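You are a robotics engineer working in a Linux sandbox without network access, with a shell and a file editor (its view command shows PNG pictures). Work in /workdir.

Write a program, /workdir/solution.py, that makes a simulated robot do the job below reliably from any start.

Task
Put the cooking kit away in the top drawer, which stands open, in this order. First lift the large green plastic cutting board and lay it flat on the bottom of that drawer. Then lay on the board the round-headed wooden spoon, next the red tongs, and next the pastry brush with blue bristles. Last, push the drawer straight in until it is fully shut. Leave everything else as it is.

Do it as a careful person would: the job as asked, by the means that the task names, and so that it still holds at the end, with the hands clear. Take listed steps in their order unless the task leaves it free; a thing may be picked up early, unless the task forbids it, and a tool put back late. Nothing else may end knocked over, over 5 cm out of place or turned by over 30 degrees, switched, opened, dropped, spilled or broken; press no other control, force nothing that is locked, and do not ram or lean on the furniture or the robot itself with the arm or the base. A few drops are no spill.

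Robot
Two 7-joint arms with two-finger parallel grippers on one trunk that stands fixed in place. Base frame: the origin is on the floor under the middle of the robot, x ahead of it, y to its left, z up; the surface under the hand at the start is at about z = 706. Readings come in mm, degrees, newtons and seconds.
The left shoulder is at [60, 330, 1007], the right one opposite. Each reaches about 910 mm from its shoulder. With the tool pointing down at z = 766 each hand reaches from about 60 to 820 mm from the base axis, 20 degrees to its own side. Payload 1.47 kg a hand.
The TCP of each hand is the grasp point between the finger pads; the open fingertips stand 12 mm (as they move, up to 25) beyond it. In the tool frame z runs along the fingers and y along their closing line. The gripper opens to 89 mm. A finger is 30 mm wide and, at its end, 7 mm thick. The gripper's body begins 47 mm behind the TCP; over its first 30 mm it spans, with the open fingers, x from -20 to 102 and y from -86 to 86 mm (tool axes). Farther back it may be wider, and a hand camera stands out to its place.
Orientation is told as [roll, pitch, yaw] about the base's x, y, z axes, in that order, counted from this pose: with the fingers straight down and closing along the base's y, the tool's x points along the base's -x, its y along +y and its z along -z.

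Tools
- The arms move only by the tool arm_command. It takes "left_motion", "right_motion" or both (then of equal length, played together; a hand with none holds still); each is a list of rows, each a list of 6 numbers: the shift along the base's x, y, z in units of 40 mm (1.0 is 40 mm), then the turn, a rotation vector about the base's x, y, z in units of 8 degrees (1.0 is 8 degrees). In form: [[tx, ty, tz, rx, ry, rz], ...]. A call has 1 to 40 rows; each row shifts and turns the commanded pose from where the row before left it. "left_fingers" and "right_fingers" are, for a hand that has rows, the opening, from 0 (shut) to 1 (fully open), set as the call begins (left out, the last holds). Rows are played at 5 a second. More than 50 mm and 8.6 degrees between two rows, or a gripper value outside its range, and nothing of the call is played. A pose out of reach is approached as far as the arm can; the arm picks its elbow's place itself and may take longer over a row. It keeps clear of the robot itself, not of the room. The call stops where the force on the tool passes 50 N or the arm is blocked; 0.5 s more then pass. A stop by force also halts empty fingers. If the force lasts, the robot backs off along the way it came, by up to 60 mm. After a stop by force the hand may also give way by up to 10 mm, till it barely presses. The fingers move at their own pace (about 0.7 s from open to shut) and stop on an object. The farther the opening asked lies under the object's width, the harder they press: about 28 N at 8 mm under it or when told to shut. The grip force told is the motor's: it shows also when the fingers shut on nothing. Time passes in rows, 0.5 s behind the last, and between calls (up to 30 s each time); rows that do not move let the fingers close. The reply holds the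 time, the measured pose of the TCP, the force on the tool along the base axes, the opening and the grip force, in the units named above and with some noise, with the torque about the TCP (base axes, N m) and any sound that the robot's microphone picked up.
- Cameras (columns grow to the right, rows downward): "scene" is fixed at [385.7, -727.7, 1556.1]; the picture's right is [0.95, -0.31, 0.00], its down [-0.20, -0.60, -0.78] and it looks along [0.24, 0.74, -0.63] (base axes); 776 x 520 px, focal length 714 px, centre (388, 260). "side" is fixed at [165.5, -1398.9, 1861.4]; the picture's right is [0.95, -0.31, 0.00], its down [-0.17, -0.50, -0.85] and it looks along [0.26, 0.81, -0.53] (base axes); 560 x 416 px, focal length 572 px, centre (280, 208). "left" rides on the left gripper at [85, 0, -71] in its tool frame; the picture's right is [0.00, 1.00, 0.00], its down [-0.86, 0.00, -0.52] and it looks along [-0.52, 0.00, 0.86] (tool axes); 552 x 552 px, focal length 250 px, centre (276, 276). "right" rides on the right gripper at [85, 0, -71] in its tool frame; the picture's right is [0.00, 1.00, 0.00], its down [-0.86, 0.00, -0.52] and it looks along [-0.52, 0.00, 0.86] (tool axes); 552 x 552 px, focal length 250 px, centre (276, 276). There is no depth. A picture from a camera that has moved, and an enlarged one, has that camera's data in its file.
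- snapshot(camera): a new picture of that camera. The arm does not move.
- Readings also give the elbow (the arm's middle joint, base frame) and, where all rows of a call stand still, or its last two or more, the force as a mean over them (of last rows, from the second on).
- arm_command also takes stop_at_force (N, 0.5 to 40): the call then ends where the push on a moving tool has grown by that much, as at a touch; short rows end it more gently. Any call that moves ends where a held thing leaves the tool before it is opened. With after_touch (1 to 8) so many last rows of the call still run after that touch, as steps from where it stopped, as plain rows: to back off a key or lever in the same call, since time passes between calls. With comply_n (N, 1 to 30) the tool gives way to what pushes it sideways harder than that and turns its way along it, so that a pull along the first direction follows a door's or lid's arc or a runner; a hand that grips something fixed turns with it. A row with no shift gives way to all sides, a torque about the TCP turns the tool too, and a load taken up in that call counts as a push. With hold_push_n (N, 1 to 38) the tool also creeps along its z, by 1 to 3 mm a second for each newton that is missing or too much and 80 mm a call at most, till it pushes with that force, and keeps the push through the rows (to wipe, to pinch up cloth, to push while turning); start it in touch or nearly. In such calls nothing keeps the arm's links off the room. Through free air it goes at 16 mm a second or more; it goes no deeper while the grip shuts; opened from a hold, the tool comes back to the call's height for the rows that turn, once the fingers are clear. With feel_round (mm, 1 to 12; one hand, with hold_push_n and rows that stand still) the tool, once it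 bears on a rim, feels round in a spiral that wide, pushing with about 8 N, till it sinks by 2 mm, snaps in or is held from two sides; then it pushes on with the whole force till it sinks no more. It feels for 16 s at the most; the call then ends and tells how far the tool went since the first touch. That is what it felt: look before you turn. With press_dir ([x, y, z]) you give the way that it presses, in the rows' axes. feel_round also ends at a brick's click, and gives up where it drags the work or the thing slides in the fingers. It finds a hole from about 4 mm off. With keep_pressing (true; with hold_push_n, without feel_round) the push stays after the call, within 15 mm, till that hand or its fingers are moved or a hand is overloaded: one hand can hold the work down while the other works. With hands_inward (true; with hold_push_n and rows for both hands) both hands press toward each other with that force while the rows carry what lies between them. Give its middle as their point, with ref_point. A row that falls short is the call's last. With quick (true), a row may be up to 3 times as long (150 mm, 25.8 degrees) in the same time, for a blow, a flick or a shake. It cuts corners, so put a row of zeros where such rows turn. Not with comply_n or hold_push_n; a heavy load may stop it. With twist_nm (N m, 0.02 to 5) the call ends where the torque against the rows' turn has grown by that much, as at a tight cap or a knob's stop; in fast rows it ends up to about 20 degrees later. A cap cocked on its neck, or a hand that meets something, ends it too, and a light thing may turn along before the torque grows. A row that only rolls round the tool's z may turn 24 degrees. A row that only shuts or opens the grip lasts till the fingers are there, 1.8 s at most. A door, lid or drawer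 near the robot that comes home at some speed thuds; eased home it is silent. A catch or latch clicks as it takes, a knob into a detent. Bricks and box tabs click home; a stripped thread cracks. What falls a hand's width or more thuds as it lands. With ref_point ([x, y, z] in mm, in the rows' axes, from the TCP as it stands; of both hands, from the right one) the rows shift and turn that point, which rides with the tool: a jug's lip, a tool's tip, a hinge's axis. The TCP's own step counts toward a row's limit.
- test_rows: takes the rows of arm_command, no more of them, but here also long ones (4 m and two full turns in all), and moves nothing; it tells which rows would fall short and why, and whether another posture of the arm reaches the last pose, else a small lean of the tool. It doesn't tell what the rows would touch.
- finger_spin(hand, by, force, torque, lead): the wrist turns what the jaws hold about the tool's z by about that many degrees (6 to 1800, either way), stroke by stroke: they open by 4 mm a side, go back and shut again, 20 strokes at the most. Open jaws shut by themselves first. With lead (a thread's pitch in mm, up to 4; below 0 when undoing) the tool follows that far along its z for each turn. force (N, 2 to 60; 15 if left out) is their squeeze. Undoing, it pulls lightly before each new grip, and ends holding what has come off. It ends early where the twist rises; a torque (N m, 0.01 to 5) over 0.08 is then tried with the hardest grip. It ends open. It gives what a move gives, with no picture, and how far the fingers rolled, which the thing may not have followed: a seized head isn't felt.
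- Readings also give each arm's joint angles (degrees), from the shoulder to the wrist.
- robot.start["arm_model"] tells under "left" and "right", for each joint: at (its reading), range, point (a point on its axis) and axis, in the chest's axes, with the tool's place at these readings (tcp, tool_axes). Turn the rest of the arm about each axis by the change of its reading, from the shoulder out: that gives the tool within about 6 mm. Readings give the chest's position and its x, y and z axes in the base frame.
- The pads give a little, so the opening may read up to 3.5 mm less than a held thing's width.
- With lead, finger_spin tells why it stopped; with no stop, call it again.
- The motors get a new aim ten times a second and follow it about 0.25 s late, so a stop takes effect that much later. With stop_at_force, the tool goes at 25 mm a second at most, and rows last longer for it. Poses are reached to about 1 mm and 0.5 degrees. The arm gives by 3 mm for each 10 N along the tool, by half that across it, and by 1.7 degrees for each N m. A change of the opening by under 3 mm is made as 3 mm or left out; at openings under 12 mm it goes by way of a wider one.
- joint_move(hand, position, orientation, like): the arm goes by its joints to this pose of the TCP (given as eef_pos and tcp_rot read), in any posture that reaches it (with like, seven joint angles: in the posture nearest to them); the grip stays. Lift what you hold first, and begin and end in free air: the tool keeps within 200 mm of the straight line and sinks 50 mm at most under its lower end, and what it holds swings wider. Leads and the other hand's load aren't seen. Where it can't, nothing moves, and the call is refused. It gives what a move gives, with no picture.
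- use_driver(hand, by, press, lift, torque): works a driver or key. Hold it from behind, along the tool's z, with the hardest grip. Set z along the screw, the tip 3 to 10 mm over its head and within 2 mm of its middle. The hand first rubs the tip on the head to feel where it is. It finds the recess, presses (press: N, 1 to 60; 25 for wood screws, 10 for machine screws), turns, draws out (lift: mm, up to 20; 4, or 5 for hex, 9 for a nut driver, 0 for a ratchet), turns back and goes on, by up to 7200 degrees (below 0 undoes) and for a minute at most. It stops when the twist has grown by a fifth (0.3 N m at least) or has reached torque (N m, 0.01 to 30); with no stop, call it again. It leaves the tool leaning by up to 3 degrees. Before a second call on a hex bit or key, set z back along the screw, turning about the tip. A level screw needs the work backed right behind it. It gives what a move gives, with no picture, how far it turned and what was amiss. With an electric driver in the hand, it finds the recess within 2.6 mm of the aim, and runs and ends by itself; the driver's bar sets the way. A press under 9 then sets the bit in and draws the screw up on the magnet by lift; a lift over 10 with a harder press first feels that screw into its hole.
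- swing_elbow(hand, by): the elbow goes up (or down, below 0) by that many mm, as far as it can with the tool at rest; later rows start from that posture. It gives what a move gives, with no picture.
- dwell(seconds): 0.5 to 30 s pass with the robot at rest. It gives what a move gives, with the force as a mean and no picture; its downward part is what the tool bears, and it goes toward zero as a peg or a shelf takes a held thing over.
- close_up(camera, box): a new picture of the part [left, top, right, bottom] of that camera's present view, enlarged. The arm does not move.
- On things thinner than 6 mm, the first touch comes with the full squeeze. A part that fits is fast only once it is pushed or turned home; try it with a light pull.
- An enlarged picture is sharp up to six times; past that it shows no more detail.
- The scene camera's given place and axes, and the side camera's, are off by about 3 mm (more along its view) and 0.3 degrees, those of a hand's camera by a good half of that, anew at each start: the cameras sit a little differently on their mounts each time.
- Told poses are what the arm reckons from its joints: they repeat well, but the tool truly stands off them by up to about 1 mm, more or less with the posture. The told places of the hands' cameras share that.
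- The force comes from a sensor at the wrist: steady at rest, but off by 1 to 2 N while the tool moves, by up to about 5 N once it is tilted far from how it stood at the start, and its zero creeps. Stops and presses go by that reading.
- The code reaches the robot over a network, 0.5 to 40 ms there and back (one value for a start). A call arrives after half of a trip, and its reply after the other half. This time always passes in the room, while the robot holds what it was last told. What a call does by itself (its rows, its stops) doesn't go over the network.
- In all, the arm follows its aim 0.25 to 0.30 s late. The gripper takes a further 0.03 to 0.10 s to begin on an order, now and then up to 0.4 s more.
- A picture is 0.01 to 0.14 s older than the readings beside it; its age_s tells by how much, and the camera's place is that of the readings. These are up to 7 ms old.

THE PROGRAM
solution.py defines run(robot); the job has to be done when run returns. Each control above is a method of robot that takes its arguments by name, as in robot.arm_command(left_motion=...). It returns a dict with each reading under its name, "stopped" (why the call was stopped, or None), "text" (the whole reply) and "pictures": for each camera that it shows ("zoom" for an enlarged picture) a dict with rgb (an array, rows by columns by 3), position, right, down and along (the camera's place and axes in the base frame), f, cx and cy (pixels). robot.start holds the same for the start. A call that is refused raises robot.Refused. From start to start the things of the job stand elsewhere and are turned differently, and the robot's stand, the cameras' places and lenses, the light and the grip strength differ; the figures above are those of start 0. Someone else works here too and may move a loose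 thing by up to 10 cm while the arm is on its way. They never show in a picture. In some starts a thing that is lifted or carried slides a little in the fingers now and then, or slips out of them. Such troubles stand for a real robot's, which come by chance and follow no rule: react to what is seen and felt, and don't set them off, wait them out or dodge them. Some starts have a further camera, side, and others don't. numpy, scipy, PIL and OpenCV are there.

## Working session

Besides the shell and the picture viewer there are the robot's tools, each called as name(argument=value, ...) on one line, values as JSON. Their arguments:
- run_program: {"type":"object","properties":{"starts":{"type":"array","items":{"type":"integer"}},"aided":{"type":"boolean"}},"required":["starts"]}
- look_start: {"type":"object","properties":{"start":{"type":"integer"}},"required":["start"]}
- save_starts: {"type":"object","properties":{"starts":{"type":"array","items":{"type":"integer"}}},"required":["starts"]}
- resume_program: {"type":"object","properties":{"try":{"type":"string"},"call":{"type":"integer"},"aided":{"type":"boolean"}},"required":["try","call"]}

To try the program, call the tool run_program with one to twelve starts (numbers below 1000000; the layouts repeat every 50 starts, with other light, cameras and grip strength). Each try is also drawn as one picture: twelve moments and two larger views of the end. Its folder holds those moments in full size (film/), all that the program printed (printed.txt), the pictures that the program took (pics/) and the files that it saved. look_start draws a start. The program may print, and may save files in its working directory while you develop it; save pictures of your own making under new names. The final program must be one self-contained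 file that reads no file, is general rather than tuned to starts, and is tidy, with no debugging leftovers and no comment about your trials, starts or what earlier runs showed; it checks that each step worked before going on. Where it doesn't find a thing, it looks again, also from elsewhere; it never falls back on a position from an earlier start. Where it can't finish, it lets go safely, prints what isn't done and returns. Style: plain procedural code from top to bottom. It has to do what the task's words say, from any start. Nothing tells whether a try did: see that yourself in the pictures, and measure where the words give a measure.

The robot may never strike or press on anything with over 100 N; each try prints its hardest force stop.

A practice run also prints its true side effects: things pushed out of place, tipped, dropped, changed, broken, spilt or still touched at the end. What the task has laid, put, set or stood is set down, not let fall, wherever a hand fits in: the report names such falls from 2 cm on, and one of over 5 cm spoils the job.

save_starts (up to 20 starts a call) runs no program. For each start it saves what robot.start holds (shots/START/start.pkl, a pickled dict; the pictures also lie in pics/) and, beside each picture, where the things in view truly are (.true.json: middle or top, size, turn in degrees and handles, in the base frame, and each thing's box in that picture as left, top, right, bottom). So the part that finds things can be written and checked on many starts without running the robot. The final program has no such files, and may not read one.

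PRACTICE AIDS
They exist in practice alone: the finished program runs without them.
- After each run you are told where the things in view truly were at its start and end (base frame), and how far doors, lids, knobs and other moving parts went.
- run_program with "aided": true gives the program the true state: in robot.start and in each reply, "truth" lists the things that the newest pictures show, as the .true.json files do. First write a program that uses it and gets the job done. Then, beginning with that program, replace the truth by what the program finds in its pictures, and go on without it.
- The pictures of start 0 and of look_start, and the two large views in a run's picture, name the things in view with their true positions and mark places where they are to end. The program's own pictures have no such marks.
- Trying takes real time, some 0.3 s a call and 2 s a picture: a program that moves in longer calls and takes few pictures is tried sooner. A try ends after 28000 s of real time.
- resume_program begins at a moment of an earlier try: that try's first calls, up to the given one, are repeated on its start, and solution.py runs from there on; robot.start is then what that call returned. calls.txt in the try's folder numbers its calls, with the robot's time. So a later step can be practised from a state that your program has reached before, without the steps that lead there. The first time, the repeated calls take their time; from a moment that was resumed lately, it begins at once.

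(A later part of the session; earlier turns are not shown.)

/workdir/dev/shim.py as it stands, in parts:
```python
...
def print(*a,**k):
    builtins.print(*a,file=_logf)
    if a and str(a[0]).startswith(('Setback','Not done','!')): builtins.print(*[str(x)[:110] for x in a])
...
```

```bash
cd /workdir; awk '/Done: lay the spoon/{f=1} f' runs/049_start88/log.txt | cut -c1-190 | grep -v "see board" | head -100
```

```text
Done: lay the spoon on the board.
      see spoon [-75.7  12.9 716.5 -90.6   0. ] 1.0 err [-3.2  3.1] -0.0 true [-78.7   9.7 724. ] tilt 0 z [716.0, 732.0] @91
      see tongs [141.4 -87.8 850.  147.7   0. ] 0.86 err [ 1.9 -7.8] -0.7 true [ 123.  -102.1  865. ] tilt 0 z [850.0, 880.0] @91
      see brush [  90.4 -276.7  850.   157.9    0. ] 0.9 err [-0.2 -0.5] -0.5 true [  90.  -277.1  856. ] tilt 3 z [849.0, 864.0] @91
   plan carry tongs 1.6 ('right', 'tongs', -25, 30, '[ 100.  -180.   850.   162.7]', 4)
  [92] 189s joi r [  73.1 -195.6 1060. ] t30 y-32 F [ 0.2  0.4 -0.6] w 88.8 0.0 q [ 17  16 -17  88 -26  71  85] like [ 15  16 -15  88 -27  72  85]  
  [93] 192s arm r [159.5 -99.9 956.6] t30 y-33 F [ 0.1  0.4 -0.6] w 88.8 0.0 q [ 10  52 -15  49 -18  74  82]   
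      see spoon [-74.8  16.5 716.5 -90.5   0. ] 0.88 err [-6.8  3.8] 0.1 true [-78.7   9.7 724. ] tilt 0 z [716.0, 732.0] @95
      see tongs [141.8 -93.9 850.  148.    0. ] 0.66 err [-1.7 -2.8] -0.4 true [ 123.  -102.1  865. ] tilt 0 z [850.0, 880.0] @95
      see brush [  84.1 -275.   850.   159.6    0. ] 0.81 err [6.3 0.2] 1.2 true [  90.  -277.1  856. ] tilt 3 z [849.0, 864.0] @95
   plan carry tongs 0.6 ('right', 'tongs', -25, 30, '[ 100. -180.  850.  163.]', 7)
  [96] 197s arm r [ 163.8 -107.2  915.2] t30 y-32 F [ 0.1  0.2 -0.5] w 56.9 0.0 q [ 10  51 -15  57 -19  67  84]   
  [97] 198s arm r [ 163.9 -108.1  884.6] t30 y-31 F [ 0.1  0.4 -0.6] w 56.9 0.0 q [ 10  52 -16  61 -19  62  86]   
  [98] 200s arm r [ 164.2 -108.2  876.6] t30 y-32 F [0.1 0.2 0.5] w 56.9 0.3 q [ 10  52 -16  62 -19  62  86]  stopped in row 8 (right hand): the force on the tool changed by as much as was a
  [99] 202s arm r [ 163.7 -108.2  879.4] t30 y-32 F [ 0.   0.3 -0.5] w 56.9 0.0 q [ 10  52 -16  61 -19  62  86]   
      see tongs [144.2 -94.9 850.  147.8   0. ] 0.64 err [-4.3 -3.2] -0.5 true [ 123.  -102.1  865. ] tilt 0 z [850.0, 880.0] @102
  [103] 205s arm r [ 163.8 -108.   879.8] t30 y-32 F [ 0.4 -0.   1.9] w 13.7 27.9 q [ 10  52 -16  61 -19  62  86]   
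  [104] 206s arm r [ 163.5 -107.7  894.1] t30 y-33 F [ 0.2  0.4 -1.9] w 13.7 28.1 q [ 10  52 -16  59 -19  65  85]   
  [105] 207s arm r [ 154.8 -127.7  897. ] t30 y-28 F [ 0.1  0.3 -1.7] w 13.7 28.0 q [ 11  44 -16  73 -21  57  83]   
  [106] 209s arm r [ 124.9 -187.7  894.8] t30 y-17 F [ 0.4  0.2 -1.6] w 13.7 28.0 q [ 11  27 -17 101 -28  40  78]   
  [107] 209s arm r [ 125.3 -188.2  894.3] t30 y-17 F [ 0.1  0.3 -1.7] w 13.7 28.1 q [ 11  27 -17 101 -28  39  78]   
  [108] 212s arm r [ 125.1 -187.5  879.8] t30 y-17 F [ 0.4  0.3 -0.9] w 13.7 28.0 q [ 11  29 -17 101 -28  38  79]  stopped in row 8 (right hand): the force on the tool changed by as much as 
  [109] 213s arm r [ 125.1 -187.4  880.1] t30 y-18 F [ 0.2  0.2 -0.4] w 56.9 0.0 q [ 11  29 -17 101 -28  38  79]   
  [110] 215s arm r [ 124.6 -187.8  915.8] t30 y-17 F [ 0.   0.1 -0.2] w 56.9 0.0 q [ 11  26 -17 100 -27  42  76]   
  [111] 216s arm r [ 124.9 -187.2  953.8] t30 y-17 F [ 0.3  0.1 -0.4] w 56.9 0.1 q [ 11  23 -17  97 -26  47  74]   
  [112] 219s arm r [ 124.7 -187.4  954.7] t30 y-17 F [ 0.1  0.1 -0.3] w 88.8 0.1 q [ 11  23 -17  97 -26  47  74]   
      see spoon [-74.7  15.8 716.5 -90.4   0. ] 1.0 err [-6.1  4. ] 0.2 true [-78.7   9.7 724. ] tilt 0 z [716.0, 732.0] @114
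      see tongs [  98.7 -177.6  850.   162.7    0. ] 0.74 err [-0.1 -3. ] 0.3 true [  83.9 -190.8  865. ] tilt 0 z [850.0, 880.0] @114
      see brush [  91.3 -276.2  850.   159.     0. ] 0.53 err [-0.8 -1.3] 0.6 true [  90.  -277.1  856. ] tilt 3 z [849.0, 864.0] @114
  [115] 223s arm r [  61.7 -249.3 1060.6] t30 y-17 F [ 0.1  0.2 -0.2] w 88.8 0.1 q [ 14   1 -17 108 -30  58  72]   
      see spoon [-75.4  13.6 716.5 -90.4   0. ] 1.0 err [-4.   3.3] 0.2 true [-78.7   9.7 724. ] tilt 0 z [716.0, 732.0] @117
      see tongs [ 100.2 -173.   850.   162.5    0. ] 0.89 err [-0.2 -7.9] 0.1 true [  83.9 -190.8  865. ] tilt 0 z [850.0, 880.0] @117
      see brush [  90.5 -276.8  850.   158.     0. ] 0.9 err [-0.4 -0.4] -0.4 true [  90.  -277.1  856. ] tilt 3 z [849.0, 864.0] @117
   plan carry tongs 0.4 None
   plan drag tongs 0.8 ('right', 'tongs', 60, 20, '[-34.6 -20. ]', -9)
  [118] 230s joi r [  23.5 -174.7 1060.2] t20 y41 F [ 0.3 -0.1 -0.4] w 88.8 0.0 q [ 12   1 -15 107   0  52   0] like [ -3   1   0 107   0  52   0]  
  [119] 231s arm r [  41.1 -160.9  957. ] t20 y41 F [-0.2  0.2 -0.4] w 88.8 0.1 q [ 10  10 -14 113   4  37  -3]   
      see spoon [-83.   10.7 716.5 -90.6   0. ] 0.88 err [-1.  -4.3] -0.0 true [-78.7   9.7 724. ] tilt 0 z [716.0, 732.0] @121
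      see tongs [  96.9 -178.9  850.   162.6    0. ] 0.75 err [ 1.1 -1.2] 0.2 true [  83.9 -190.8  865. ] tilt 0 z [850.0, 880.0] @121
      see brush [  85.  -275.7  850.   159.3    0. ] 0.68 err [5.2 0.5] 0.9 true [  90.  -277.1  856. ] tilt 3 z [849.0, 864.0] @121
   plan drag tongs 0.3 ('right', 'tongs', 60, 20, '[-34.6 -20. ]', -8)
  [122] 236s arm r [  43.1 -157.6  907.9] t20 y41 F [-4.1 -3.1  8.9] w 0.0 22.6 q [ 10  15 -13 116   7  30  -5]   
  [123] 236s arm r [  43.1 -157.5  908. ] t20 y41 F [-0.1 -0.4  0.7] w 0.0 22.4 q [ 10  15 -13 116   6  30  -5]  stopped in row 2 (right hand): the force on the tool changed by as much as wa
  [124] 239s arm r [  11.5 -176.   908.2] t21 y42 F [3.4 1.8 4.1] w 0.0 21.6 q [ 11   8 -14 125   4  26  -3]   
  [125] 240s arm r [   6.4 -179.   952. ] t19 y41 F [-0.1 -0.1 -0.4] w 0.0 22.5 q [ 12   4 -14 122   1  35   1]   
  [126] 242s arm r [   6.6 -178.6  952.1] t19 y41 F [ 0.1 -0.2 -0.1] w 88.8 0.1 q [ 12   4 -14 122   1  35   1]   
      see spoon [-82.6  11.8 716.5 -90.5   0. ] 0.98 err [-2.  -3.9] 0.1 true [-78.7   9.7 724. ] tilt 0 z [716.0, 732.0] @128
      see tongs [ 118.2 -147.8  850.  -181.     0. ] 0.8 err [-4.1 -2.4] -0.4 true [ 104.  -164.1  865. ] tilt 0 z [850.0, 880.0] @128
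      see brush [  84.3 -275.2  850.   159.1    0. ] 0.79 err [6.  0.4] 0.8 true [  90.  -277.1  856. ] tilt 3 z [849.0, 864.0] @128
  [129] 246s arm r [   8.9 -177.4 1060.4] t20 y41 F [-0.1 -0.1 -0.6] w 88.8 0.0 q [ 11  -1 -14 109  -1  52   2]   
      see spoon [-75.4  14.  716.5 -90.5   0. ] 1.0 err [-4.3  3.3] 0.1 true [-78.7   9.7 724. ] tilt 0 z [716.0, 732.0] @131
      see tongs [ 115.1 -143.3  850.  -181.2    0. ] 0.91 err [-0.9 -6.9] -0.6 true [ 104.  -164.1  865. ] tilt 0 z [850.0, 880.0] @131
      see brush [  90.1 -276.8  850.   158.     0. ] 0.89 err [-0.  -0.4] -0.4 true [  90.  -277.1  856. ] tilt 3 z [849.0, 864.0] @131
   plan carry tongs 0.9 ('right', 'tongs', -25, 15, '[ 100. -210.  850. -196.]', 5)
  [132] 252s joi r [  46.2 -231.1 1059.4] t15 y-1 F [ 0.1 -0.3 -0.4] w 88.8 0.1 q [-10   4   5 101 -11  64  44] like [-12   4   7 101 -11  64  44]  
  [133] 254s arm r [ 146.6 -148.6  956.3] t15 y-1 F [ 0.1 -0.1 -0.3] w 88.8 0.0 q [ -8  33   3  76 -13  59  46]   
      see spoon [-74.7  15.7 716.5 -90.4   0. ] 1.0 err [-6.1  4. ] 0.2 true [-78.7   9.7 724. ] tilt 0 z [716.0, 732.0] @135
      see tongs [ 112.3 -147.1  850.  -181.     0. ] 0.9 err [ 1.8 -3.1] -0.4 true [ 104.  -164.1  865. ] tilt 0 z [850.0, 880.0] @135
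      see brush [  91.1 -277.5  850.   159.4    0. ] 0.36 err [-1.1 -0.1] 1.0 true [  90.  -277.1  856. ] tilt 3 z [849.0, 864.0] @135
   plan carry tongs 0.4 ('right', 'tongs', -25, 15, '[ 100. -210.  850. -196.]', 7)
  [136] 260s arm r [ 145.6 -147.6  913.1] t15 y-1 F [ 0.2 -0.1 -0.4] w 56.9 0.1 q [ -9  35   5  81 -16  54  48]   
  [137] 261s arm r [ 146.  -147.9  883.7] t15 y-1 F [ 0.   0.1 -0.3] w 56.9 0.1 q [ -9  37   4  82 -16  50  49]   
  [138] 264s arm r [ 145.8 -147.7  875. ] t15 y-1 F [ 0.1 -0.1  0.6] w 56.9 0.5 q [ -9  38   4  83 -16  49  49]  stopped in row 8 (right hand): the force on the tool changed by as much as wa
  [139] 265s arm r [ 145.6 -147.6  879.1] t15 y-1 F [ 0.2 -0.2 -0.3] w 56.9 0.1 q [ -9  37   4  83 -16  49  49]   
      see tongs [ 116.1 -147.1  850.  -181.     0. ] 0.77 err [-1.9 -3.1] -0.4 true [ 104.  -164.1  865. ] tilt 0 z [850.0, 880.0] @142
  [143] 268s arm r [ 145.8 -147.4  879.8] t15 y-1 F [ 0.3 -0.   1.8] w 13.7 27.7 q [ -9  37   4  83 -16  49  49]   
  [144] 269s arm r [ 145.2 -148.4  893. ] t15 y-1 F [ 0.3 -0.  -1.6] w 13.7 27.5 q [ -9  36   5  82 -15  51  48]   
  [145] 270s arm r [ 142.5 -164.9  894.4] t15 y-5 F [-0.1  0.4 -2.1] w 13.7 27.7 q [ -9  34   3  86 -16  50  52]   
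  [146] 271s arm r [ 131.7 -219.9  895. ] t15 y-16 F [ 0.1 -0.  -1.5] w 13.7 27.2 q [-10  27   0  95 -15  49  60]   
  [147] 272s arm r [ 132.  -219.5  893.3] t15 y-16 F [ 0.1  0.1 -1.6] w 13.7 27.8 q [ -9  27   0  96 -16  48  60]   
  [148] 274s arm r [ 132.9 -219.   880. ] t15 y-16 F [-0.1 -0.3  0.4] w 13.7 27.9 q [ -9  28   0  96 -16  47  61]  stopped in row 8 (right hand): the force on the tool changed by as much as 
  [149] 276s arm r [ 133.  -219.2  880. ] t15 y-16 F [ 0.2  0.1 -0.4] w 56.9 0.0 q [ -9  28   0  96 -16  47  61]   
  [150] 277s arm r [ 131.7 -219.   914.6] t15 y-16 F [ 0.3 -0.  -0.5] w 56.9 0.0 q [ -9  26   0  94 -15  51  60]   
  [151] 278s arm r [ 131.3 -219.3  952. ] t15 y-15 F [-0.3  0.1 -1.3] w 56.9 0.0 q [ -9  24   0  91 -14  56  58]   
  [152] 280s arm r [ 131.7 -219.3  953.7] t15 y-14 F [ 0.1  0.1 -0.5] w 88.8 0.0 q [ -9  24   0  91 -14  56  58]   
      see spoon [-74.7  15.9 716.5 -90.5   0. ] 1.0 err [-6.3  4. ] 0.2 true [-78.7   9.7 724. ] tilt 0 z [716.0, 732.0] @154
      see tongs [ 101.2 -208.2  850.  -195.9    0. ] 0.88 err [ 0.8 -2.9] -0.2 true [  87.8 -221.9  865. ] tilt 0 z [850.0, 880.0] @154
      see brush [  80.9 -271.8  850.   158.4    0. ] 0.81 err [10.4 -1.5] 0.0 true [  90.  -277.1  856. ] tilt 3 z [849.0, 864.0] @154
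  [155] 284s arm r [  47.  -280.9 1060.8] t15 y-16 F [ 0.1 -0.1 -0.1] w 88.8 0.1 q [ -9   0   0 104 -13  66  56]   
      see spoon [-75.3  13.8 716.5 -90.6   0. ] 1.0 err [-4.1  3.4] 0.0 true [-78.7   9.7 724. ] tilt 0 z [716.0, 732.0] @157
      see tongs [ 103.9 -203.9  850.  -196.2    0. ] 0.88 err [-0.7 -7.7] -0.5 true [  87.8 -221.9  865. ] tilt 0 z [850.0, 880.0] @157
      see brush [  90.1 -276.6  850.   157.9    0. ] 0.91 err [ 0.1 -0.5] -0.4 true [  90.  -277.1  856. ] tilt 3 z [849.0, 864.0] @157
   plan carry tongs 0.4 None
   plan drag tongs 0.4 None
   plan rake tongs 9.3 ('right', 'brush', 55, 126, 71, 50, '[ -75.5 -130.8]', -187)
  [158] 299s joi r [   4.6 -245.7 1060.2] t50 y-15 F [ 0.3  0.1 -0.3] w 88.8 0.0 q [ 25 -10 -16 125 -60  60 110] like [ 28 -10 -18 125 -61  60 110]  
  [159] 300s arm r [   4.8 -245.8  956.7] t51 y-15 F [ 0.2  0.4 -0.4] w 88.8 0.1 q [ 23  -1 -16 132 -69  50 124]   
      see spoon [-75.1  17.1 716.5 -90.7   0. ] 1.0 err [-7.4  3.6] -0.1 true [-78.7   9.7 724. ] tilt 0 z [716.0, 732.0] @161
      see tongs [ 103.  -207.9  850.   164.3    0. ] 0.75 err [-0.9 -3.6] -0.1 true [  87.8 -221.9  865. ] tilt 0 z [850.0, 880.0] @161
      see brush [  85.7 -273.1  850.   158.5    0. ] 0.99 err [ 5.5 -2.2] 0.2 true [  90.  -277.1  856. ] tilt 3 z [849.0, 864.0] @161
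   plan rake tongs 6.8 ('right', 'brush', 55, 126, 71, 50, '[ -75.5 -130.8]', -182)
  [162] 312s arm r [  25.8 -252.6  916.4] t50 y-15 F [ 0.4  0.5 -0.3] w 52.0 0.0 q [ 21   5 -18 132 -74  44 129]   
  [163] 313s arm r [  24.4 -252.6  894.4] t50 y-15 F [ 0.3  0.3 -0.2] w 52.0 0.1 q [ 20   8 -18 132 -76  42 134]  stopped in row 6 (right hand): the force on the tool changed by as much as w
Setback: the fingers met something above the brush.
  [164] 315s arm r [  23.7 -253.2  954.6] t50 y-15 F [ 0.4  0.2 -0.1] w 52.0 0.1 q [ 21   0 -17 131 -70  47 123]   
  [165] 316s arm r [  24.3 -252.  1059.8] t50 y-15 F [ 0.6  0.6 -0.5] w 52.0 0.0 q [ 21  -8 -15 124 -60  56 108]   
      see spoon [-75.2  14.2 716.5 -90.6   0. ] 1.0 err [-4.6  3.5] -0.0 true [-78.7   9.7 724. ] tilt 0 z [716.0, 732.0] @167
      see tongs [ 104.  -203.3  850.   163.6    0. ] 0.88 err [ 0.3 -7.6] 0.2 true [  88.5 -221.2  865. ] tilt 0 z [850.0, 880.0] @167
      see brush [  89.8 -276.6  850.   157.9    0. ] 0.91 err [ 0.4 -0.4] -0.5 true [  90.  -277.1  856. ] tilt 3 z [849.0, 864.0] @167
   plan carry tongs 0.5 None
```

```bash
cd /workdir; cat src/20_things.py; cat runs/04[0-9]*/log.txt | grep "see board" | grep err | python3 -c "
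import sys,re
import numpy as np
rows=[]
for l in sys.stdin:
    m=re.search(r'\] ([\d.]+) err \[\s*(\S+)\s+(\S+?)\s*\] (\S+) true \[\s*(\S+)\s+(\S+)\s+(\S+?)\s*\]',l)
    if m: rows.append([float(x) for x in m.groups()])
r=np.array(rows); e=np.hypot(r[:,1],r[:,2]); bad=(e>20)|(abs(r[:,3])>6)
for lo in np.arange(0,1.01,0.05):
    k=(r[:,0]>=lo)&(r[:,0]<lo+0.05); print(round(lo,2),k.sum(),(k&bad).sum())
"
```

```text
# ---------------------------------------------------------------- finding the board and the utensils

def colour_layers(picture, on_hand):
    """For each colour, how much each pixel is of it (0 to 1); NaN where a hand hides its camera's view."""
    rgb = cv2.GaussianBlur(picture["rgb"].astype(np.float32), (0, 0), 0.6)
    logs = np.log(rgb + 12)
    tint = logs[..., 0] - logs[..., 1] + 1j * (logs[..., 2] - logs[..., 1])
    light = np.where(rgb.max(axis=2) < 252, rgb.min(axis=2), 0)
    white = tint[light >= np.percentile(light, 80)]
    tint -= np.median(white.real) + 1j * np.median(white.imag)
    below = ((np.arange(len(rgb)) - picture["cy"]) / picture["f"])[:, None]
    dark = (below > 0) & (rgb.max(axis=2) < 55) & (np.abs(tint) < 0.25)
    hidden = on_hand & ((below > 0.72) | (cv2.dilate(dark.astype(np.uint8), np.ones((3, 3))) > 0))
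    layers = {}
    for colour, (hue, saturation) in COLOURS.items():
        off_hue = wrap(np.angle(tint, deg=True) - hue)
        layer = np.clip(2.5 * np.abs(tint) / saturation - 0.75, 0, 1) * np.exp(-(off_hue / 35) ** 4)
        layers[colour] = np.where(hidden, np.nan, layer).astype(np.float32)
    return layers


def into_drawer(picture, panel):
    """The picture with NaN in its colour layers wherever the counter or the drawer's walls hide the drawer's inside."""
    rows, columns = np.indices(picture["rgb"].shape[:2])
    rays = np.dstack([columns, rows, np.ones_like(rows)]) @ np.linalg.inv(camera_matrix(picture)).T
    slopes = np.moveaxis(rays[..., :2], -1, 0) / np.maximum(-rays[..., 2], 1e-3)
    top, under, front, rim = (picture["position"][:2, None, None] + slopes * max(picture["position"][2] - z, 0)
                              for z in (COUNTER_Z, COUNTER_UNDER_Z, PANEL_Z, RIM_Z))
    shown = ((np.maximum(top[0], under[0]) < -8) & (front[0] > panel + PANEL_THICK + 5)
             & (rim[0] > panel + INSIDE_FRONT + 5) & (np.abs(rim[1]) < INSIDE_HALF - 5))
    return dict(picture, layers={colour: np.where(shown, layer, np.nan) for colour, layer in picture["layers"].items()})


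@functools.cache
def stencil(name):
    """For each colour of a thing: points outside, just inside and deep inside its outline, and their weights."""
    parts = {}
    for colour, low, high, spine in SHAPES[name]:
        x, y, half = np.array(spine, float).T
        corners = np.concatenate([x + 1j * (y - half), (x + 1j * (y + half))[::-1]])
        for start, end in zip(corners, np.roll(corners, -1)):
            count = int(abs(end - start) / 6) + 1
            steps = -1j * (end - start) / abs(end - start) * np.array([4, -2, -max(0.6 * half.min(), 2)])
            for share, z in itertools.product((np.arange(count) + 0.5) / count, (low, high)):
                points = [(point.real, point.imag, z) for point in start + share * (end - start) + steps]
                parts.setdefault(colour, []).append((points, abs(end - start) / count))
    total = sum(length for part in parts.values() for _, length in part)
    return {colour: (np.stack([points for points, _ in part], axis=1), np.array([length for _, length in part]) / total)
            for colour, part in parts.items()}


@functools.cache
def outline(name):
    """Points round a thing's top and underside, in its own frame."""
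    return np.vstack([points[1] for points, _ in stencil(name).values()])[::3]


def frame_of(place):
    """The frame of a thing at a place: u, v and z of its underside's middle, its yaw, and the slope along u of its bed."""
    return pose_at(place[:3], turn("zy", [place[3], -place[4]]))


def placed(points, place):
    """Points of a thing's own frame, for the thing lying at this place."""
    return carried(frame_of(place), points)


def lying(z, along, v, yaw, slope=0.0):
    """A place on the plane that has the height z at the counter's edge and rises at this slope."""
    run, rise, _ = along * heading(slope)
    return np.array([run, v, z + rise, yaw, slope])


def stencil_colours(pictures, name, place):
    """What each picture shows under the stencil of a thing at this place: outside, inside, deep inside; the weights."""
    parts = stencil(name)
    shown = [[sample(picture, picture["layers"][colour], placed(points, place)) for picture in pictures]
             for colour, (points, _) in parts.items()]
    return *np.concatenate(shown, axis=2).swapaxes(0, 1), np.concatenate([weights for _, weights in parts.values()])


def agreement(pictures, name, place, power=-2):
    """How well the pictures bear out a thing at this place; each counts by this power of its camera's distance."""
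    outside, inside, deep, weights = stencil_colours(pictures, name, place)
    trust = np.array([np.linalg.norm(picture["position"] - place[:3]) ** power for picture in pictures])
    return trust @ (np.nan_to_num(inside - outside) + np.nan_to_num(deep - 1) / 4) @ weights / trust.sum()


def share_seen(pictures, name, place):
    """The share of the outline of a thing at this place that some picture shows; little if one colour is missing."""
    outside, inside, _, weights = stencil_colours(pictures, name, place)
    shown = np.clip(2 * np.nan_to_num(inside - outside), 0, 1).max(axis=0)
    first = len(next(iter(stencil(name).values()))[1])
    return min(shown @ weights, 3 * shown[:first].mean(), 3 * shown[first % len(shown):].mean())


def unpropped(name, place):
    """By how much a leaning thing misses having its foot down in the drawer and its head up at the counter's edge."""
    if not place[4]:
        return 0.0
    heights = placed(outline(name), place)[:, 2]
    return max(abs(heights.min() - BOTTOM_Z - 14) - 12, 0) + max(COUNTER_UNDER_Z - heights.max(), 0)


def sweep(name, pictures, z, slope, low, high):
    """The likeliest (along, v, yaw) of a thing lying on a plane with its middle between low and high."""
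    cell, margin = 4.0, 60
    plane = frame_of(lying(z, 0, 0, 0, slope))
    corner = carried(plane, np.array([[low[0] - margin * cell, low[1] - margin * cell, outline(name)[:, 2].mean()]]))[0]
    shape = tuple(int(n) + 2 * margin for n in np.subtract(high, low) / cell)
    views = {}
    for colour in stencil(name):
        plans = [plan_view(p, p["layers"][colour], corner, *(cell * plane[:3, :2].T), shape) for p in pictures]
        views[colour] = cv2.GaussianBlur(np.nan_to_num(np.array(plans) - 0.3).sum(axis=0), (0, 0), 0.8)
    peaks = []
    for yaw in np.arange(-180.0, 180.0, 4.0):
        score = 0.0
        for colour, (points, weights) in stencil(name).items():
            kernel = np.zeros((2 * margin + 1,) * 2, np.float32)
            cells = np.round(points @ turn("z", yaw).T / cell).astype(int) + margin
            np.add.at(kernel, (cells[..., 0], cells[..., 1]), np.outer([-1, 1, 1], weights))
            score = score + cv2.matchTemplate(views[colour], kernel, cv2.TM_CCORR)
        row, column = np.unravel_index(score.argmax(), score.shape)
        peaks.append((score.max(), low[0] + row * cell, low[1] + column * cell, yaw))
    tops = [peak for i, peak in enumerate(peaks) if peak[0] >= max(peaks[i - 1][0], peaks[(i + 1) % len(peaks)][0])]
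    return [peak[1:] for peak in sorted(tops, reverse=True)[:3]]


def fit_on_bed(name, last, pictures, z, slope, low, high):
    """The likeliest place of a thing on one bed, or None where it comes to lie outside the bed's bounds."""
    def score(numbers):
        place = lying(z, *numbers)
        return agreement(pictures, name, place) - unpropped(name, place) / 250

    guesses = [[*guess, slope] for guess in sweep(name, pictures, z, slope, low, high)]
    if last is not None and abs(last[4] - slope) < 8 and (slope or last[2] == z):
        guesses.append([last[0] / heading(last[4])[0], last[1], last[3], last[4]])
    free = 4 if slope else 3
    best = max((climb(score, guess[:free], [4, 4, 2, 2][:free]) for guess in guesses), key=lambda fit: fit[1])[0]
    place = lying(z, *best)
    within = unpropped(name, place) < 25 if slope else (best[:2] > low).all() and (best[:2] < high).all()
    return place if within else None


def fit_thing(name, beds, last):
    """The place of a thing on one of the beds (pictures, z, slope, low, high), and the share of it that is seen."""
    fits = [(-np.inf, None, 0.0)]
    for pictures, *bed in beds:
        place = fit_on_bed(name, last, pictures, *bed)
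        if place is not None:
            share = share_seen(pictures, name, place)
            fits.append((share + agreement(pictures, name, place, 0) - 0.1 * bool(place[4]), place, share))
    return max(fits, key=lambda fit: fit[0])[1:]
0.0 0 0
0.05 0 0
0.1 1 1
0.15 2 2
0.2 3 3
0.25 6 3
0.3 28 13
0.35 44 29
0.4 59 35
0.45 38 1
0.5 60 0
0.55 56 0
0.6 75 0
0.65 103 0
0.7 39 0
0.75 37 0
0.8 37 0
0.85 38 0
0.9 68 0
0.95 79 0
1.0 3 0
```

```bash
cd /workdir; grep "see board" runs/049_start88/log.txt | cut -c1-170 | head -30; ls dev; cat dev/sol.py 2>/dev/null | head -5
```

```text
      see board [203.3 103.6 912.   89.4   0. ] 0.93 err [-5.7  3.2] -0.0 true [200.1  97.9 917. ] tilt 1 z [907.0, 926.0] @7
      see board [195.8  96.3 912.   89.7   0. ] 0.57 err [ 1.7 -4.3] 0.3 true [200.1  97.9 917. ] tilt 1 z [907.0, 926.0] @10
      see board [146.6 103.5 912.   88.5   0. ] 0.94 err [-5.7  3.6] 0.1 true [142.8  97.8 916. ] tilt 1 z [907.0, 925.0] @23
      see board [-139.5    1.8  705.5   89.9    0. ] 0.88 err [-1.3 -4.1] 0.5 true [-135.4    0.4  711. ] tilt 0 z [705.0, 716.0] @35
      see board [-131.2    6.6  705.5   89.5    0. ] 0.63 err [-6.2  4.1] 0.1 true [-135.4    0.4  711. ] tilt 0 z [705.0, 716.0] @37
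      see board [-129.7    7.7  705.5   89.8    0. ] 0.65 err [-7.4  5.7] 0.4 true [-135.4    0.4  711. ] tilt 0 z [705.0, 716.0] @41
      see board [-129.7    7.7  705.5   89.8    0. ] 0.65 err [-7.4  5.7] 0.4 true [-135.4    0.4  711. ] tilt 0 z [705.0, 716.0] @48
      see board [-130.     7.4  705.5  -90.5    0. ] 0.65 err [-7.   5.4] 0.1 true [-135.4    0.4  711. ] tilt 0 z [705.0, 716.0] @51
      see board [-129.7    7.7  705.5  -90.2    0. ] 0.65 err [-7.4  5.6] 0.4 true [-135.4    0.4  711. ] tilt 0 z [705.0, 716.0] @55
      see board [-129.7    7.8  705.5  -90.2    0. ] 0.65 err [-7.5  5.7] 0.4 true [-135.4    0.4  711. ] tilt 0 z [705.0, 716.0] @62
      see board [-130.6    6.5  705.5   89.4    0. ] 0.62 err [-6.2  4.8] 0.0 true [-135.4    0.4  711. ] tilt 0 z [705.0, 716.0] @65
      see board [-129.7    7.8  705.5   89.8    0. ] 0.65 err [-7.5  5.7] 0.4 true [-135.4    0.4  711. ] tilt 0 z [705.0, 716.0] @69
      see board [-139.6    7.9  705.5   89.8    0. ] 0.62 err [-7.4 -4.2] 0.5 true [-135.4    0.4  711. ] tilt 0 z [705.0, 716.0] @88
      see board [-70.5  65.8 705.5  -0.5   0. ] 0.41 err [-66.1  64.2] -89.9 true [-135.4    0.4  711. ] tilt 0 z [705.0, 716.0] @91
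      see board [-69.5  65.9 705.5  -0.1   0. ] 0.4 err [-66.2  65.2] -89.5 true [-135.4    0.4  711. ] tilt 0 z [705.0, 716.0] @95
      see board [-69.4  65.9 705.5  -0.1   0. ] 0.4 err [-66.2  65.3] -89.5 true [-135.4    0.4  711. ] tilt 0 z [705.0, 716.0] @114
      see board [-70.6  65.8 705.5  -0.4   0. ] 0.4 err [-66.   64.1] -89.8 true [-135.4    0.4  711. ] tilt 0 z [705.0, 716.0] @117
      see board [-176.1    2.9  705.5   90.     0. ] 0.29 err [ -2.1 -40.7] 0.6 true [-135.4    0.4  711. ] tilt 0 z [705.0, 716.0] @121
      see board [-176.4    3.2  705.5   90.3    0. ] 0.32 err [ -2.4 -41. ] 0.9 true [-135.4    0.4  711. ] tilt 0 z [705.0, 716.0] @128
      see board [ -71.6  -50.7  705.5 -180.6    0. ] 0.4 err [50.5 64.3] -90.0 true [-135.4    0.4  711. ] tilt 0 z [705.0, 716.0] @131
      see board [-144.8    5.7  705.5   91.2    0. ] 0.31 err [-5.2 -9.4] 1.8 true [-135.4    0.4  711. ] tilt 0 z [705.0, 716.0] @135
      see board [ -70.2  -49.9  705.5 -181.1    0. ] 0.38 err [49.6 65.7] 89.6 true [-135.4    0.4  711. ] tilt 0 z [705.0, 716.0] @154
      see board [-71.6 -50.2 705.5  -0.5   0. ] 0.46 err [50.  64.3] -89.9 true [-135.4    0.4  711. ] tilt 0 z [705.0, 716.0] @157
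      see board [-69.8 -55.1 705.5  -1.5   0. ] 0.33 err [54.8 66.2] 89.1 true [-135.4    0.4  711. ] tilt 0 z [705.0, 716.0] @161
      see board [-71.5 -50.9 705.5  -0.5   0. ] 0.4 err [50.6 64.4] -89.9 true [-135.4    0.4  711. ] tilt 0 z [705.0, 716.0] @167
      see board [-101.6    5.3  705.5   88.     0. ] 0.29 err [-5.2 33.7] -1.4 true [-135.4    0.4  711. ] tilt 0 z [705.0, 716.0] @171
      see board [-71.6 -51.  705.5  -0.5   0. ] 0.4 err [50.7 64.4] -89.9 true [-135.4    0.4  711. ] tilt 0 z [705.0, 716.0] @177
      see board [-70.5 -55.3 705.5  -2.4   0. ] 0.33 err [55.  65.5] 88.2 true [-135.4    0.4  711. ] tilt 0 z [705.0, 716.0] @181
      see board [-71.6 -50.8 705.5  -0.5   0. ] 0.4 err [50.6 64.4] -89.9 true [-135.4    0.4  711. ] tilt 0 z [705.0, 716.0] @187
      see board [-70.4 -56.1 705.5  -2.3   0. ] 0.32 err [55.9 65.6] 88.4 true [-135.4    0.4  711. ] tilt 0 z [705.0, 716.0] @191
__pycache__
base.py
cam.py
col.py
count
dig.sh
dims.py
drags.py
drop.py
e1.py
e2.py
e3.py
ed.py
fake.py
kin0.py
lay.py
mont.py
shim.py
sol.py
src_ctx4
src_ctx5
src_ctx6
src_v1
t.py
t_all.py
t_arm.py
t_board.py
t_far.py
t_fetch.py
t_fit.py
t_plan.py
t_rake.py
t_reach.py
t_room.py
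tr.py
wire.py
x1.py
x10.py
x11.py
x12.py
x13.py
x2.py
x3.py
x4.py
x5.py
x6.py
x7.py
x8.py
x9.py
"""Put the cutting board, spoon, tongs and brush away in the open drawer, and shut it.

Lengths are mm, angles degrees. All planning is done in the room frame: its origin is on the floor under
the counter's edge, on the drawer's centre line; u runs into the cabinet, v to the left and z up.
"""
```

```bash
cd /workdir; cat > dev/seen.py <<'E'
import sys,re,glob
import numpy as np
for n in ('spoon','tongs','brush'):
    rows=[];src=[]
    for f in sorted(sum((glob.glob(g) for g in sys.argv[1:]),[])):
      now=0
      for l in open(f):
        m=re.match(r'\s+\[(\d+)\]',l)
        if m: now=int(m.group(1))
        if 'see '+n not in l: continue
        m=re.search(r'\] ([\d.]+) err \[\s*(\S+)\s+(\S+?)\s*\] (\S+) true \[\s*(\S+)\s+(\S+)\s+(\S+?)\s*\].*@(\d+)',l)
        if m: rows.append([float(x) for x in m.groups()]); src.append((f,l.strip(),now))
    r=np.array(rows); e=np.hypot(r[:,1],r[:,2]); bad=(e>22)|(abs(r[:,3])>10)
    print(n,[(round(lo,2),int(((r[:,0]>=lo)&(r[:,0]<lo+0.05)).sum()),int(((r[:,0]>=lo)&(r[:,0]<lo+0.05)&bad).sum())) for lo in np.arange(0.3,1.01,0.05)])
    for i in np.where(bad&(r[:,0]>0.45))[0][:25]: print('   ',src[i][0][5:16],src[i][2],src[i][1][:150])
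E
python3 dev/seen.py 'runs/04[0-9]*/log.txt' | sed 's/np.float64//g'
```

```text
spoon [((0.3), 3, 3), ((0.35), 3, 3), ((0.4), 19, 18), ((0.45), 9, 5), ((0.5), 2, 0), ((0.55), 4, 1), ((0.6), 10, 3), ((0.65), 13, 1), ((0.7), 16, 0), ((0.75), 11, 0), ((0.8), 25, 0), ((0.85), 39, 0), ((0.9), 68, 0), ((0.95), 303, 0), ((1.0), 216, 0)]
    040_start3/ 2 see spoon [  -0.5 -323.7  850.  -161.3    0. ] 0.49 err [-135.1 -268.8] -164.2 true [120.9 -48.4 858. ] tilt 0 z [850.0, 866.0] @7
    041_start21 180 see spoon [  65.5 -198.7  850.     5.2    0. ] 0.62 err [-193.6 -148.4] -84.7 true [-82.7  -4.9 724. ] tilt 13 z [711.0, 737.0] @182
    041_start21 183 see spoon [  63.6 -196.1  850.     4.4    0. ] 0.59 err [-191.  -146.5] -85.5 true [-82.7  -4.9 724. ] tilt 13 z [711.0, 737.0] @185
    041_start3/ 2 see spoon [  -5.  -324.8  850.  -161.7    0. ] 0.48 err [-139.4 -269.7] -164.6 true [120.9 -48.5 858. ] tilt 0 z [850.0, 866.0] @7
    041_start3/ 88 see spoon [-79.3 101.5 716.5  90.3   0. ] 0.64 err [-99.4   3.4] -179.6 true [-83.   2. 724.] tilt 13 z [711.0, 737.0] @90
    044_start11 2 see spoon [ 161.1 -246.3  850.     0.1    0. ] 0.46 err [ -89.7 -191. ] 7.2 true [273.5 -67.7 858. ] tilt 0 z [850.0, 866.0] @7
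    044_start35 8 see spoon [ 185.7 -120.9  850.  -180.8    0. ] 0.65 err [-7.  -8.3] 179.1 true [ 192.7 -112.5  858. ] tilt 0 z [850.0, 866.0] @10
    049_start11 2 see spoon [ 161.2 -246.4  850.     0.1    0. ] 0.46 err [ -89.7 -191. ] 7.2 true [273.6 -67.8 858. ] tilt 0 z [850.0, 866.0] @7
    049_start72 8 see spoon [ 416.6 -151.5  850.   -70.6    0. ] 0.64 err [-64.7   3.2] 179.4 true [397.4 -89.6 858. ] tilt 0 z [850.0, 866.0] @10
tongs [((0.3), 4, 0), ((0.35), 5, 0), ((0.4), 6, 0), ((0.45), 14, 0), ((0.5), 16, 0), ((0.55), 29, 1), ((0.6), 31, 0), ((0.65), 33, 0), ((0.7), 66, 0), ((0.75), 75, 0), ((0.8), 132, 0), ((0.85), 260, 0), ((0.9), 85, 0), ((0.95), 3, 0), ((1.0), 0, 0)]
    041_start0/ 102 see tongs [  -8.8 -163.4  838.9   -2.    51.7] 0.58 err [30.2 -2.6] 1.1 true [ -28.1 -145.7  831. ] tilt 51 z [716.0, 946.0] @104
brush [((0.3), 2, 2), ((0.35), 4, 1), ((0.4), 8, 2), ((0.45), 10, 6), ((0.5), 8, 3), ((0.55), 13, 4), ((0.6), 11, 0), ((0.65), 14, 4), ((0.7), 18, 1), ((0.75), 15, 0), ((0.8), 46, 0), ((0.85), 56, 0), ((0.9), 130, 0), ((0.95), 305, 0), ((1.0), 36, 0)]
    041_start1/ 173 see brush [  68.9 -221.3  850.    -1.     0. ] 0.54 err [-103.5   -7.1] -173.1 true [ -34.6 -214.1  801. ] tilt 65 z [705.0, 897.0] @176
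    041_start21 158 see brush [ -78.8 -106.2  733.8  -89.3   55.9] 0.58 err [  25.1 -114.2] 76.7 true [ -26.9 -211.   801. ] tilt 115 z [705.0, 897.0] @160
    041_start21 171 see brush [-79.1  47.9 730.   90.5  56.6] 0.49 err [ -11.8 -263.8] -103.5 true [ -26.9 -211.   801. ] tilt 115 z [705.0, 897.0] @173
    041_start21 189 see brush [-79.3  42.5 730.7  90.6  56.4] 0.5 err [ -23.2 -255.8] -106.3 true [ -26.9 -209.   801. ] tilt 115 z [705.0, 897.0] @192
    041_start9/ 158 see brush [ -27.2 -189.9  817.7   17.    49.9] 0.72 err [ -8.4 -14.3] 17.0 true [ -18.8 -175.6  814. ] tilt 68 z [716.0, 911.0] @160
    041_start9/ 197 see brush [ -28.4 -159.1  820.9  -15.8   45.6] 0.68 err [-7.2 12.7] -17.8 true [ -20.8 -171.6  815. ] tilt 74 z [713.0, 917.0] @199
    041_start9/ 213 see brush [ -27.9 -159.6  820.   -14.9   47.1] 0.68 err [-6.6 12.2] -16.9 true [ -20.8 -171.6  815. ] tilt 74 z [713.0, 917.0] @215
    041_start9/ 218 see brush [-63.4  34.6 803.6 -88.2  36.2] 0.56 err [-35.3 207.5] -90.3 true [ -20.8 -171.6  815. ] tilt 74 z [713.0, 917.0] @220
    041_start9/ 225 see brush [-64.8  94.4 802.   91.8  36.5] 0.56 err [-34.6 267.3] 89.8 true [ -20.8 -171.6  815. ] tilt 74 z [713.0, 917.0] @227
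    041_start9/ 232 see brush [ -28.  -159.7  820.6  -15.2   46.4] 0.68 err [-6.8 12.2] -17.2 true [ -20.8 -171.6  815. ] tilt 74 z [713.0, 917.0] @234
    041_start9/ 237 see brush [-63.3  34.5 804.4 -88.2  35.7] 0.56 err [-35.2 207.5] -90.2 true [ -20.8 -171.6  815. ] tilt 74 z [713.0, 917.0] @239
    049_start16 96 see brush [ 217.7 -232.7  850.  -150.3    0. ] 0.67 err [140.8  24. ] -165.4 true [  88.  -292.5  856. ] tilt 2 z [849.0, 863.0] @98
    049_start66 104 see brush [ 218.6 -232.8  850.  -151.7    0. ] 0.51 err [149.2  22.8] -166.7 true [  80.4 -293.4  856. ] tilt 2 z [849.0, 863.0] @106
```

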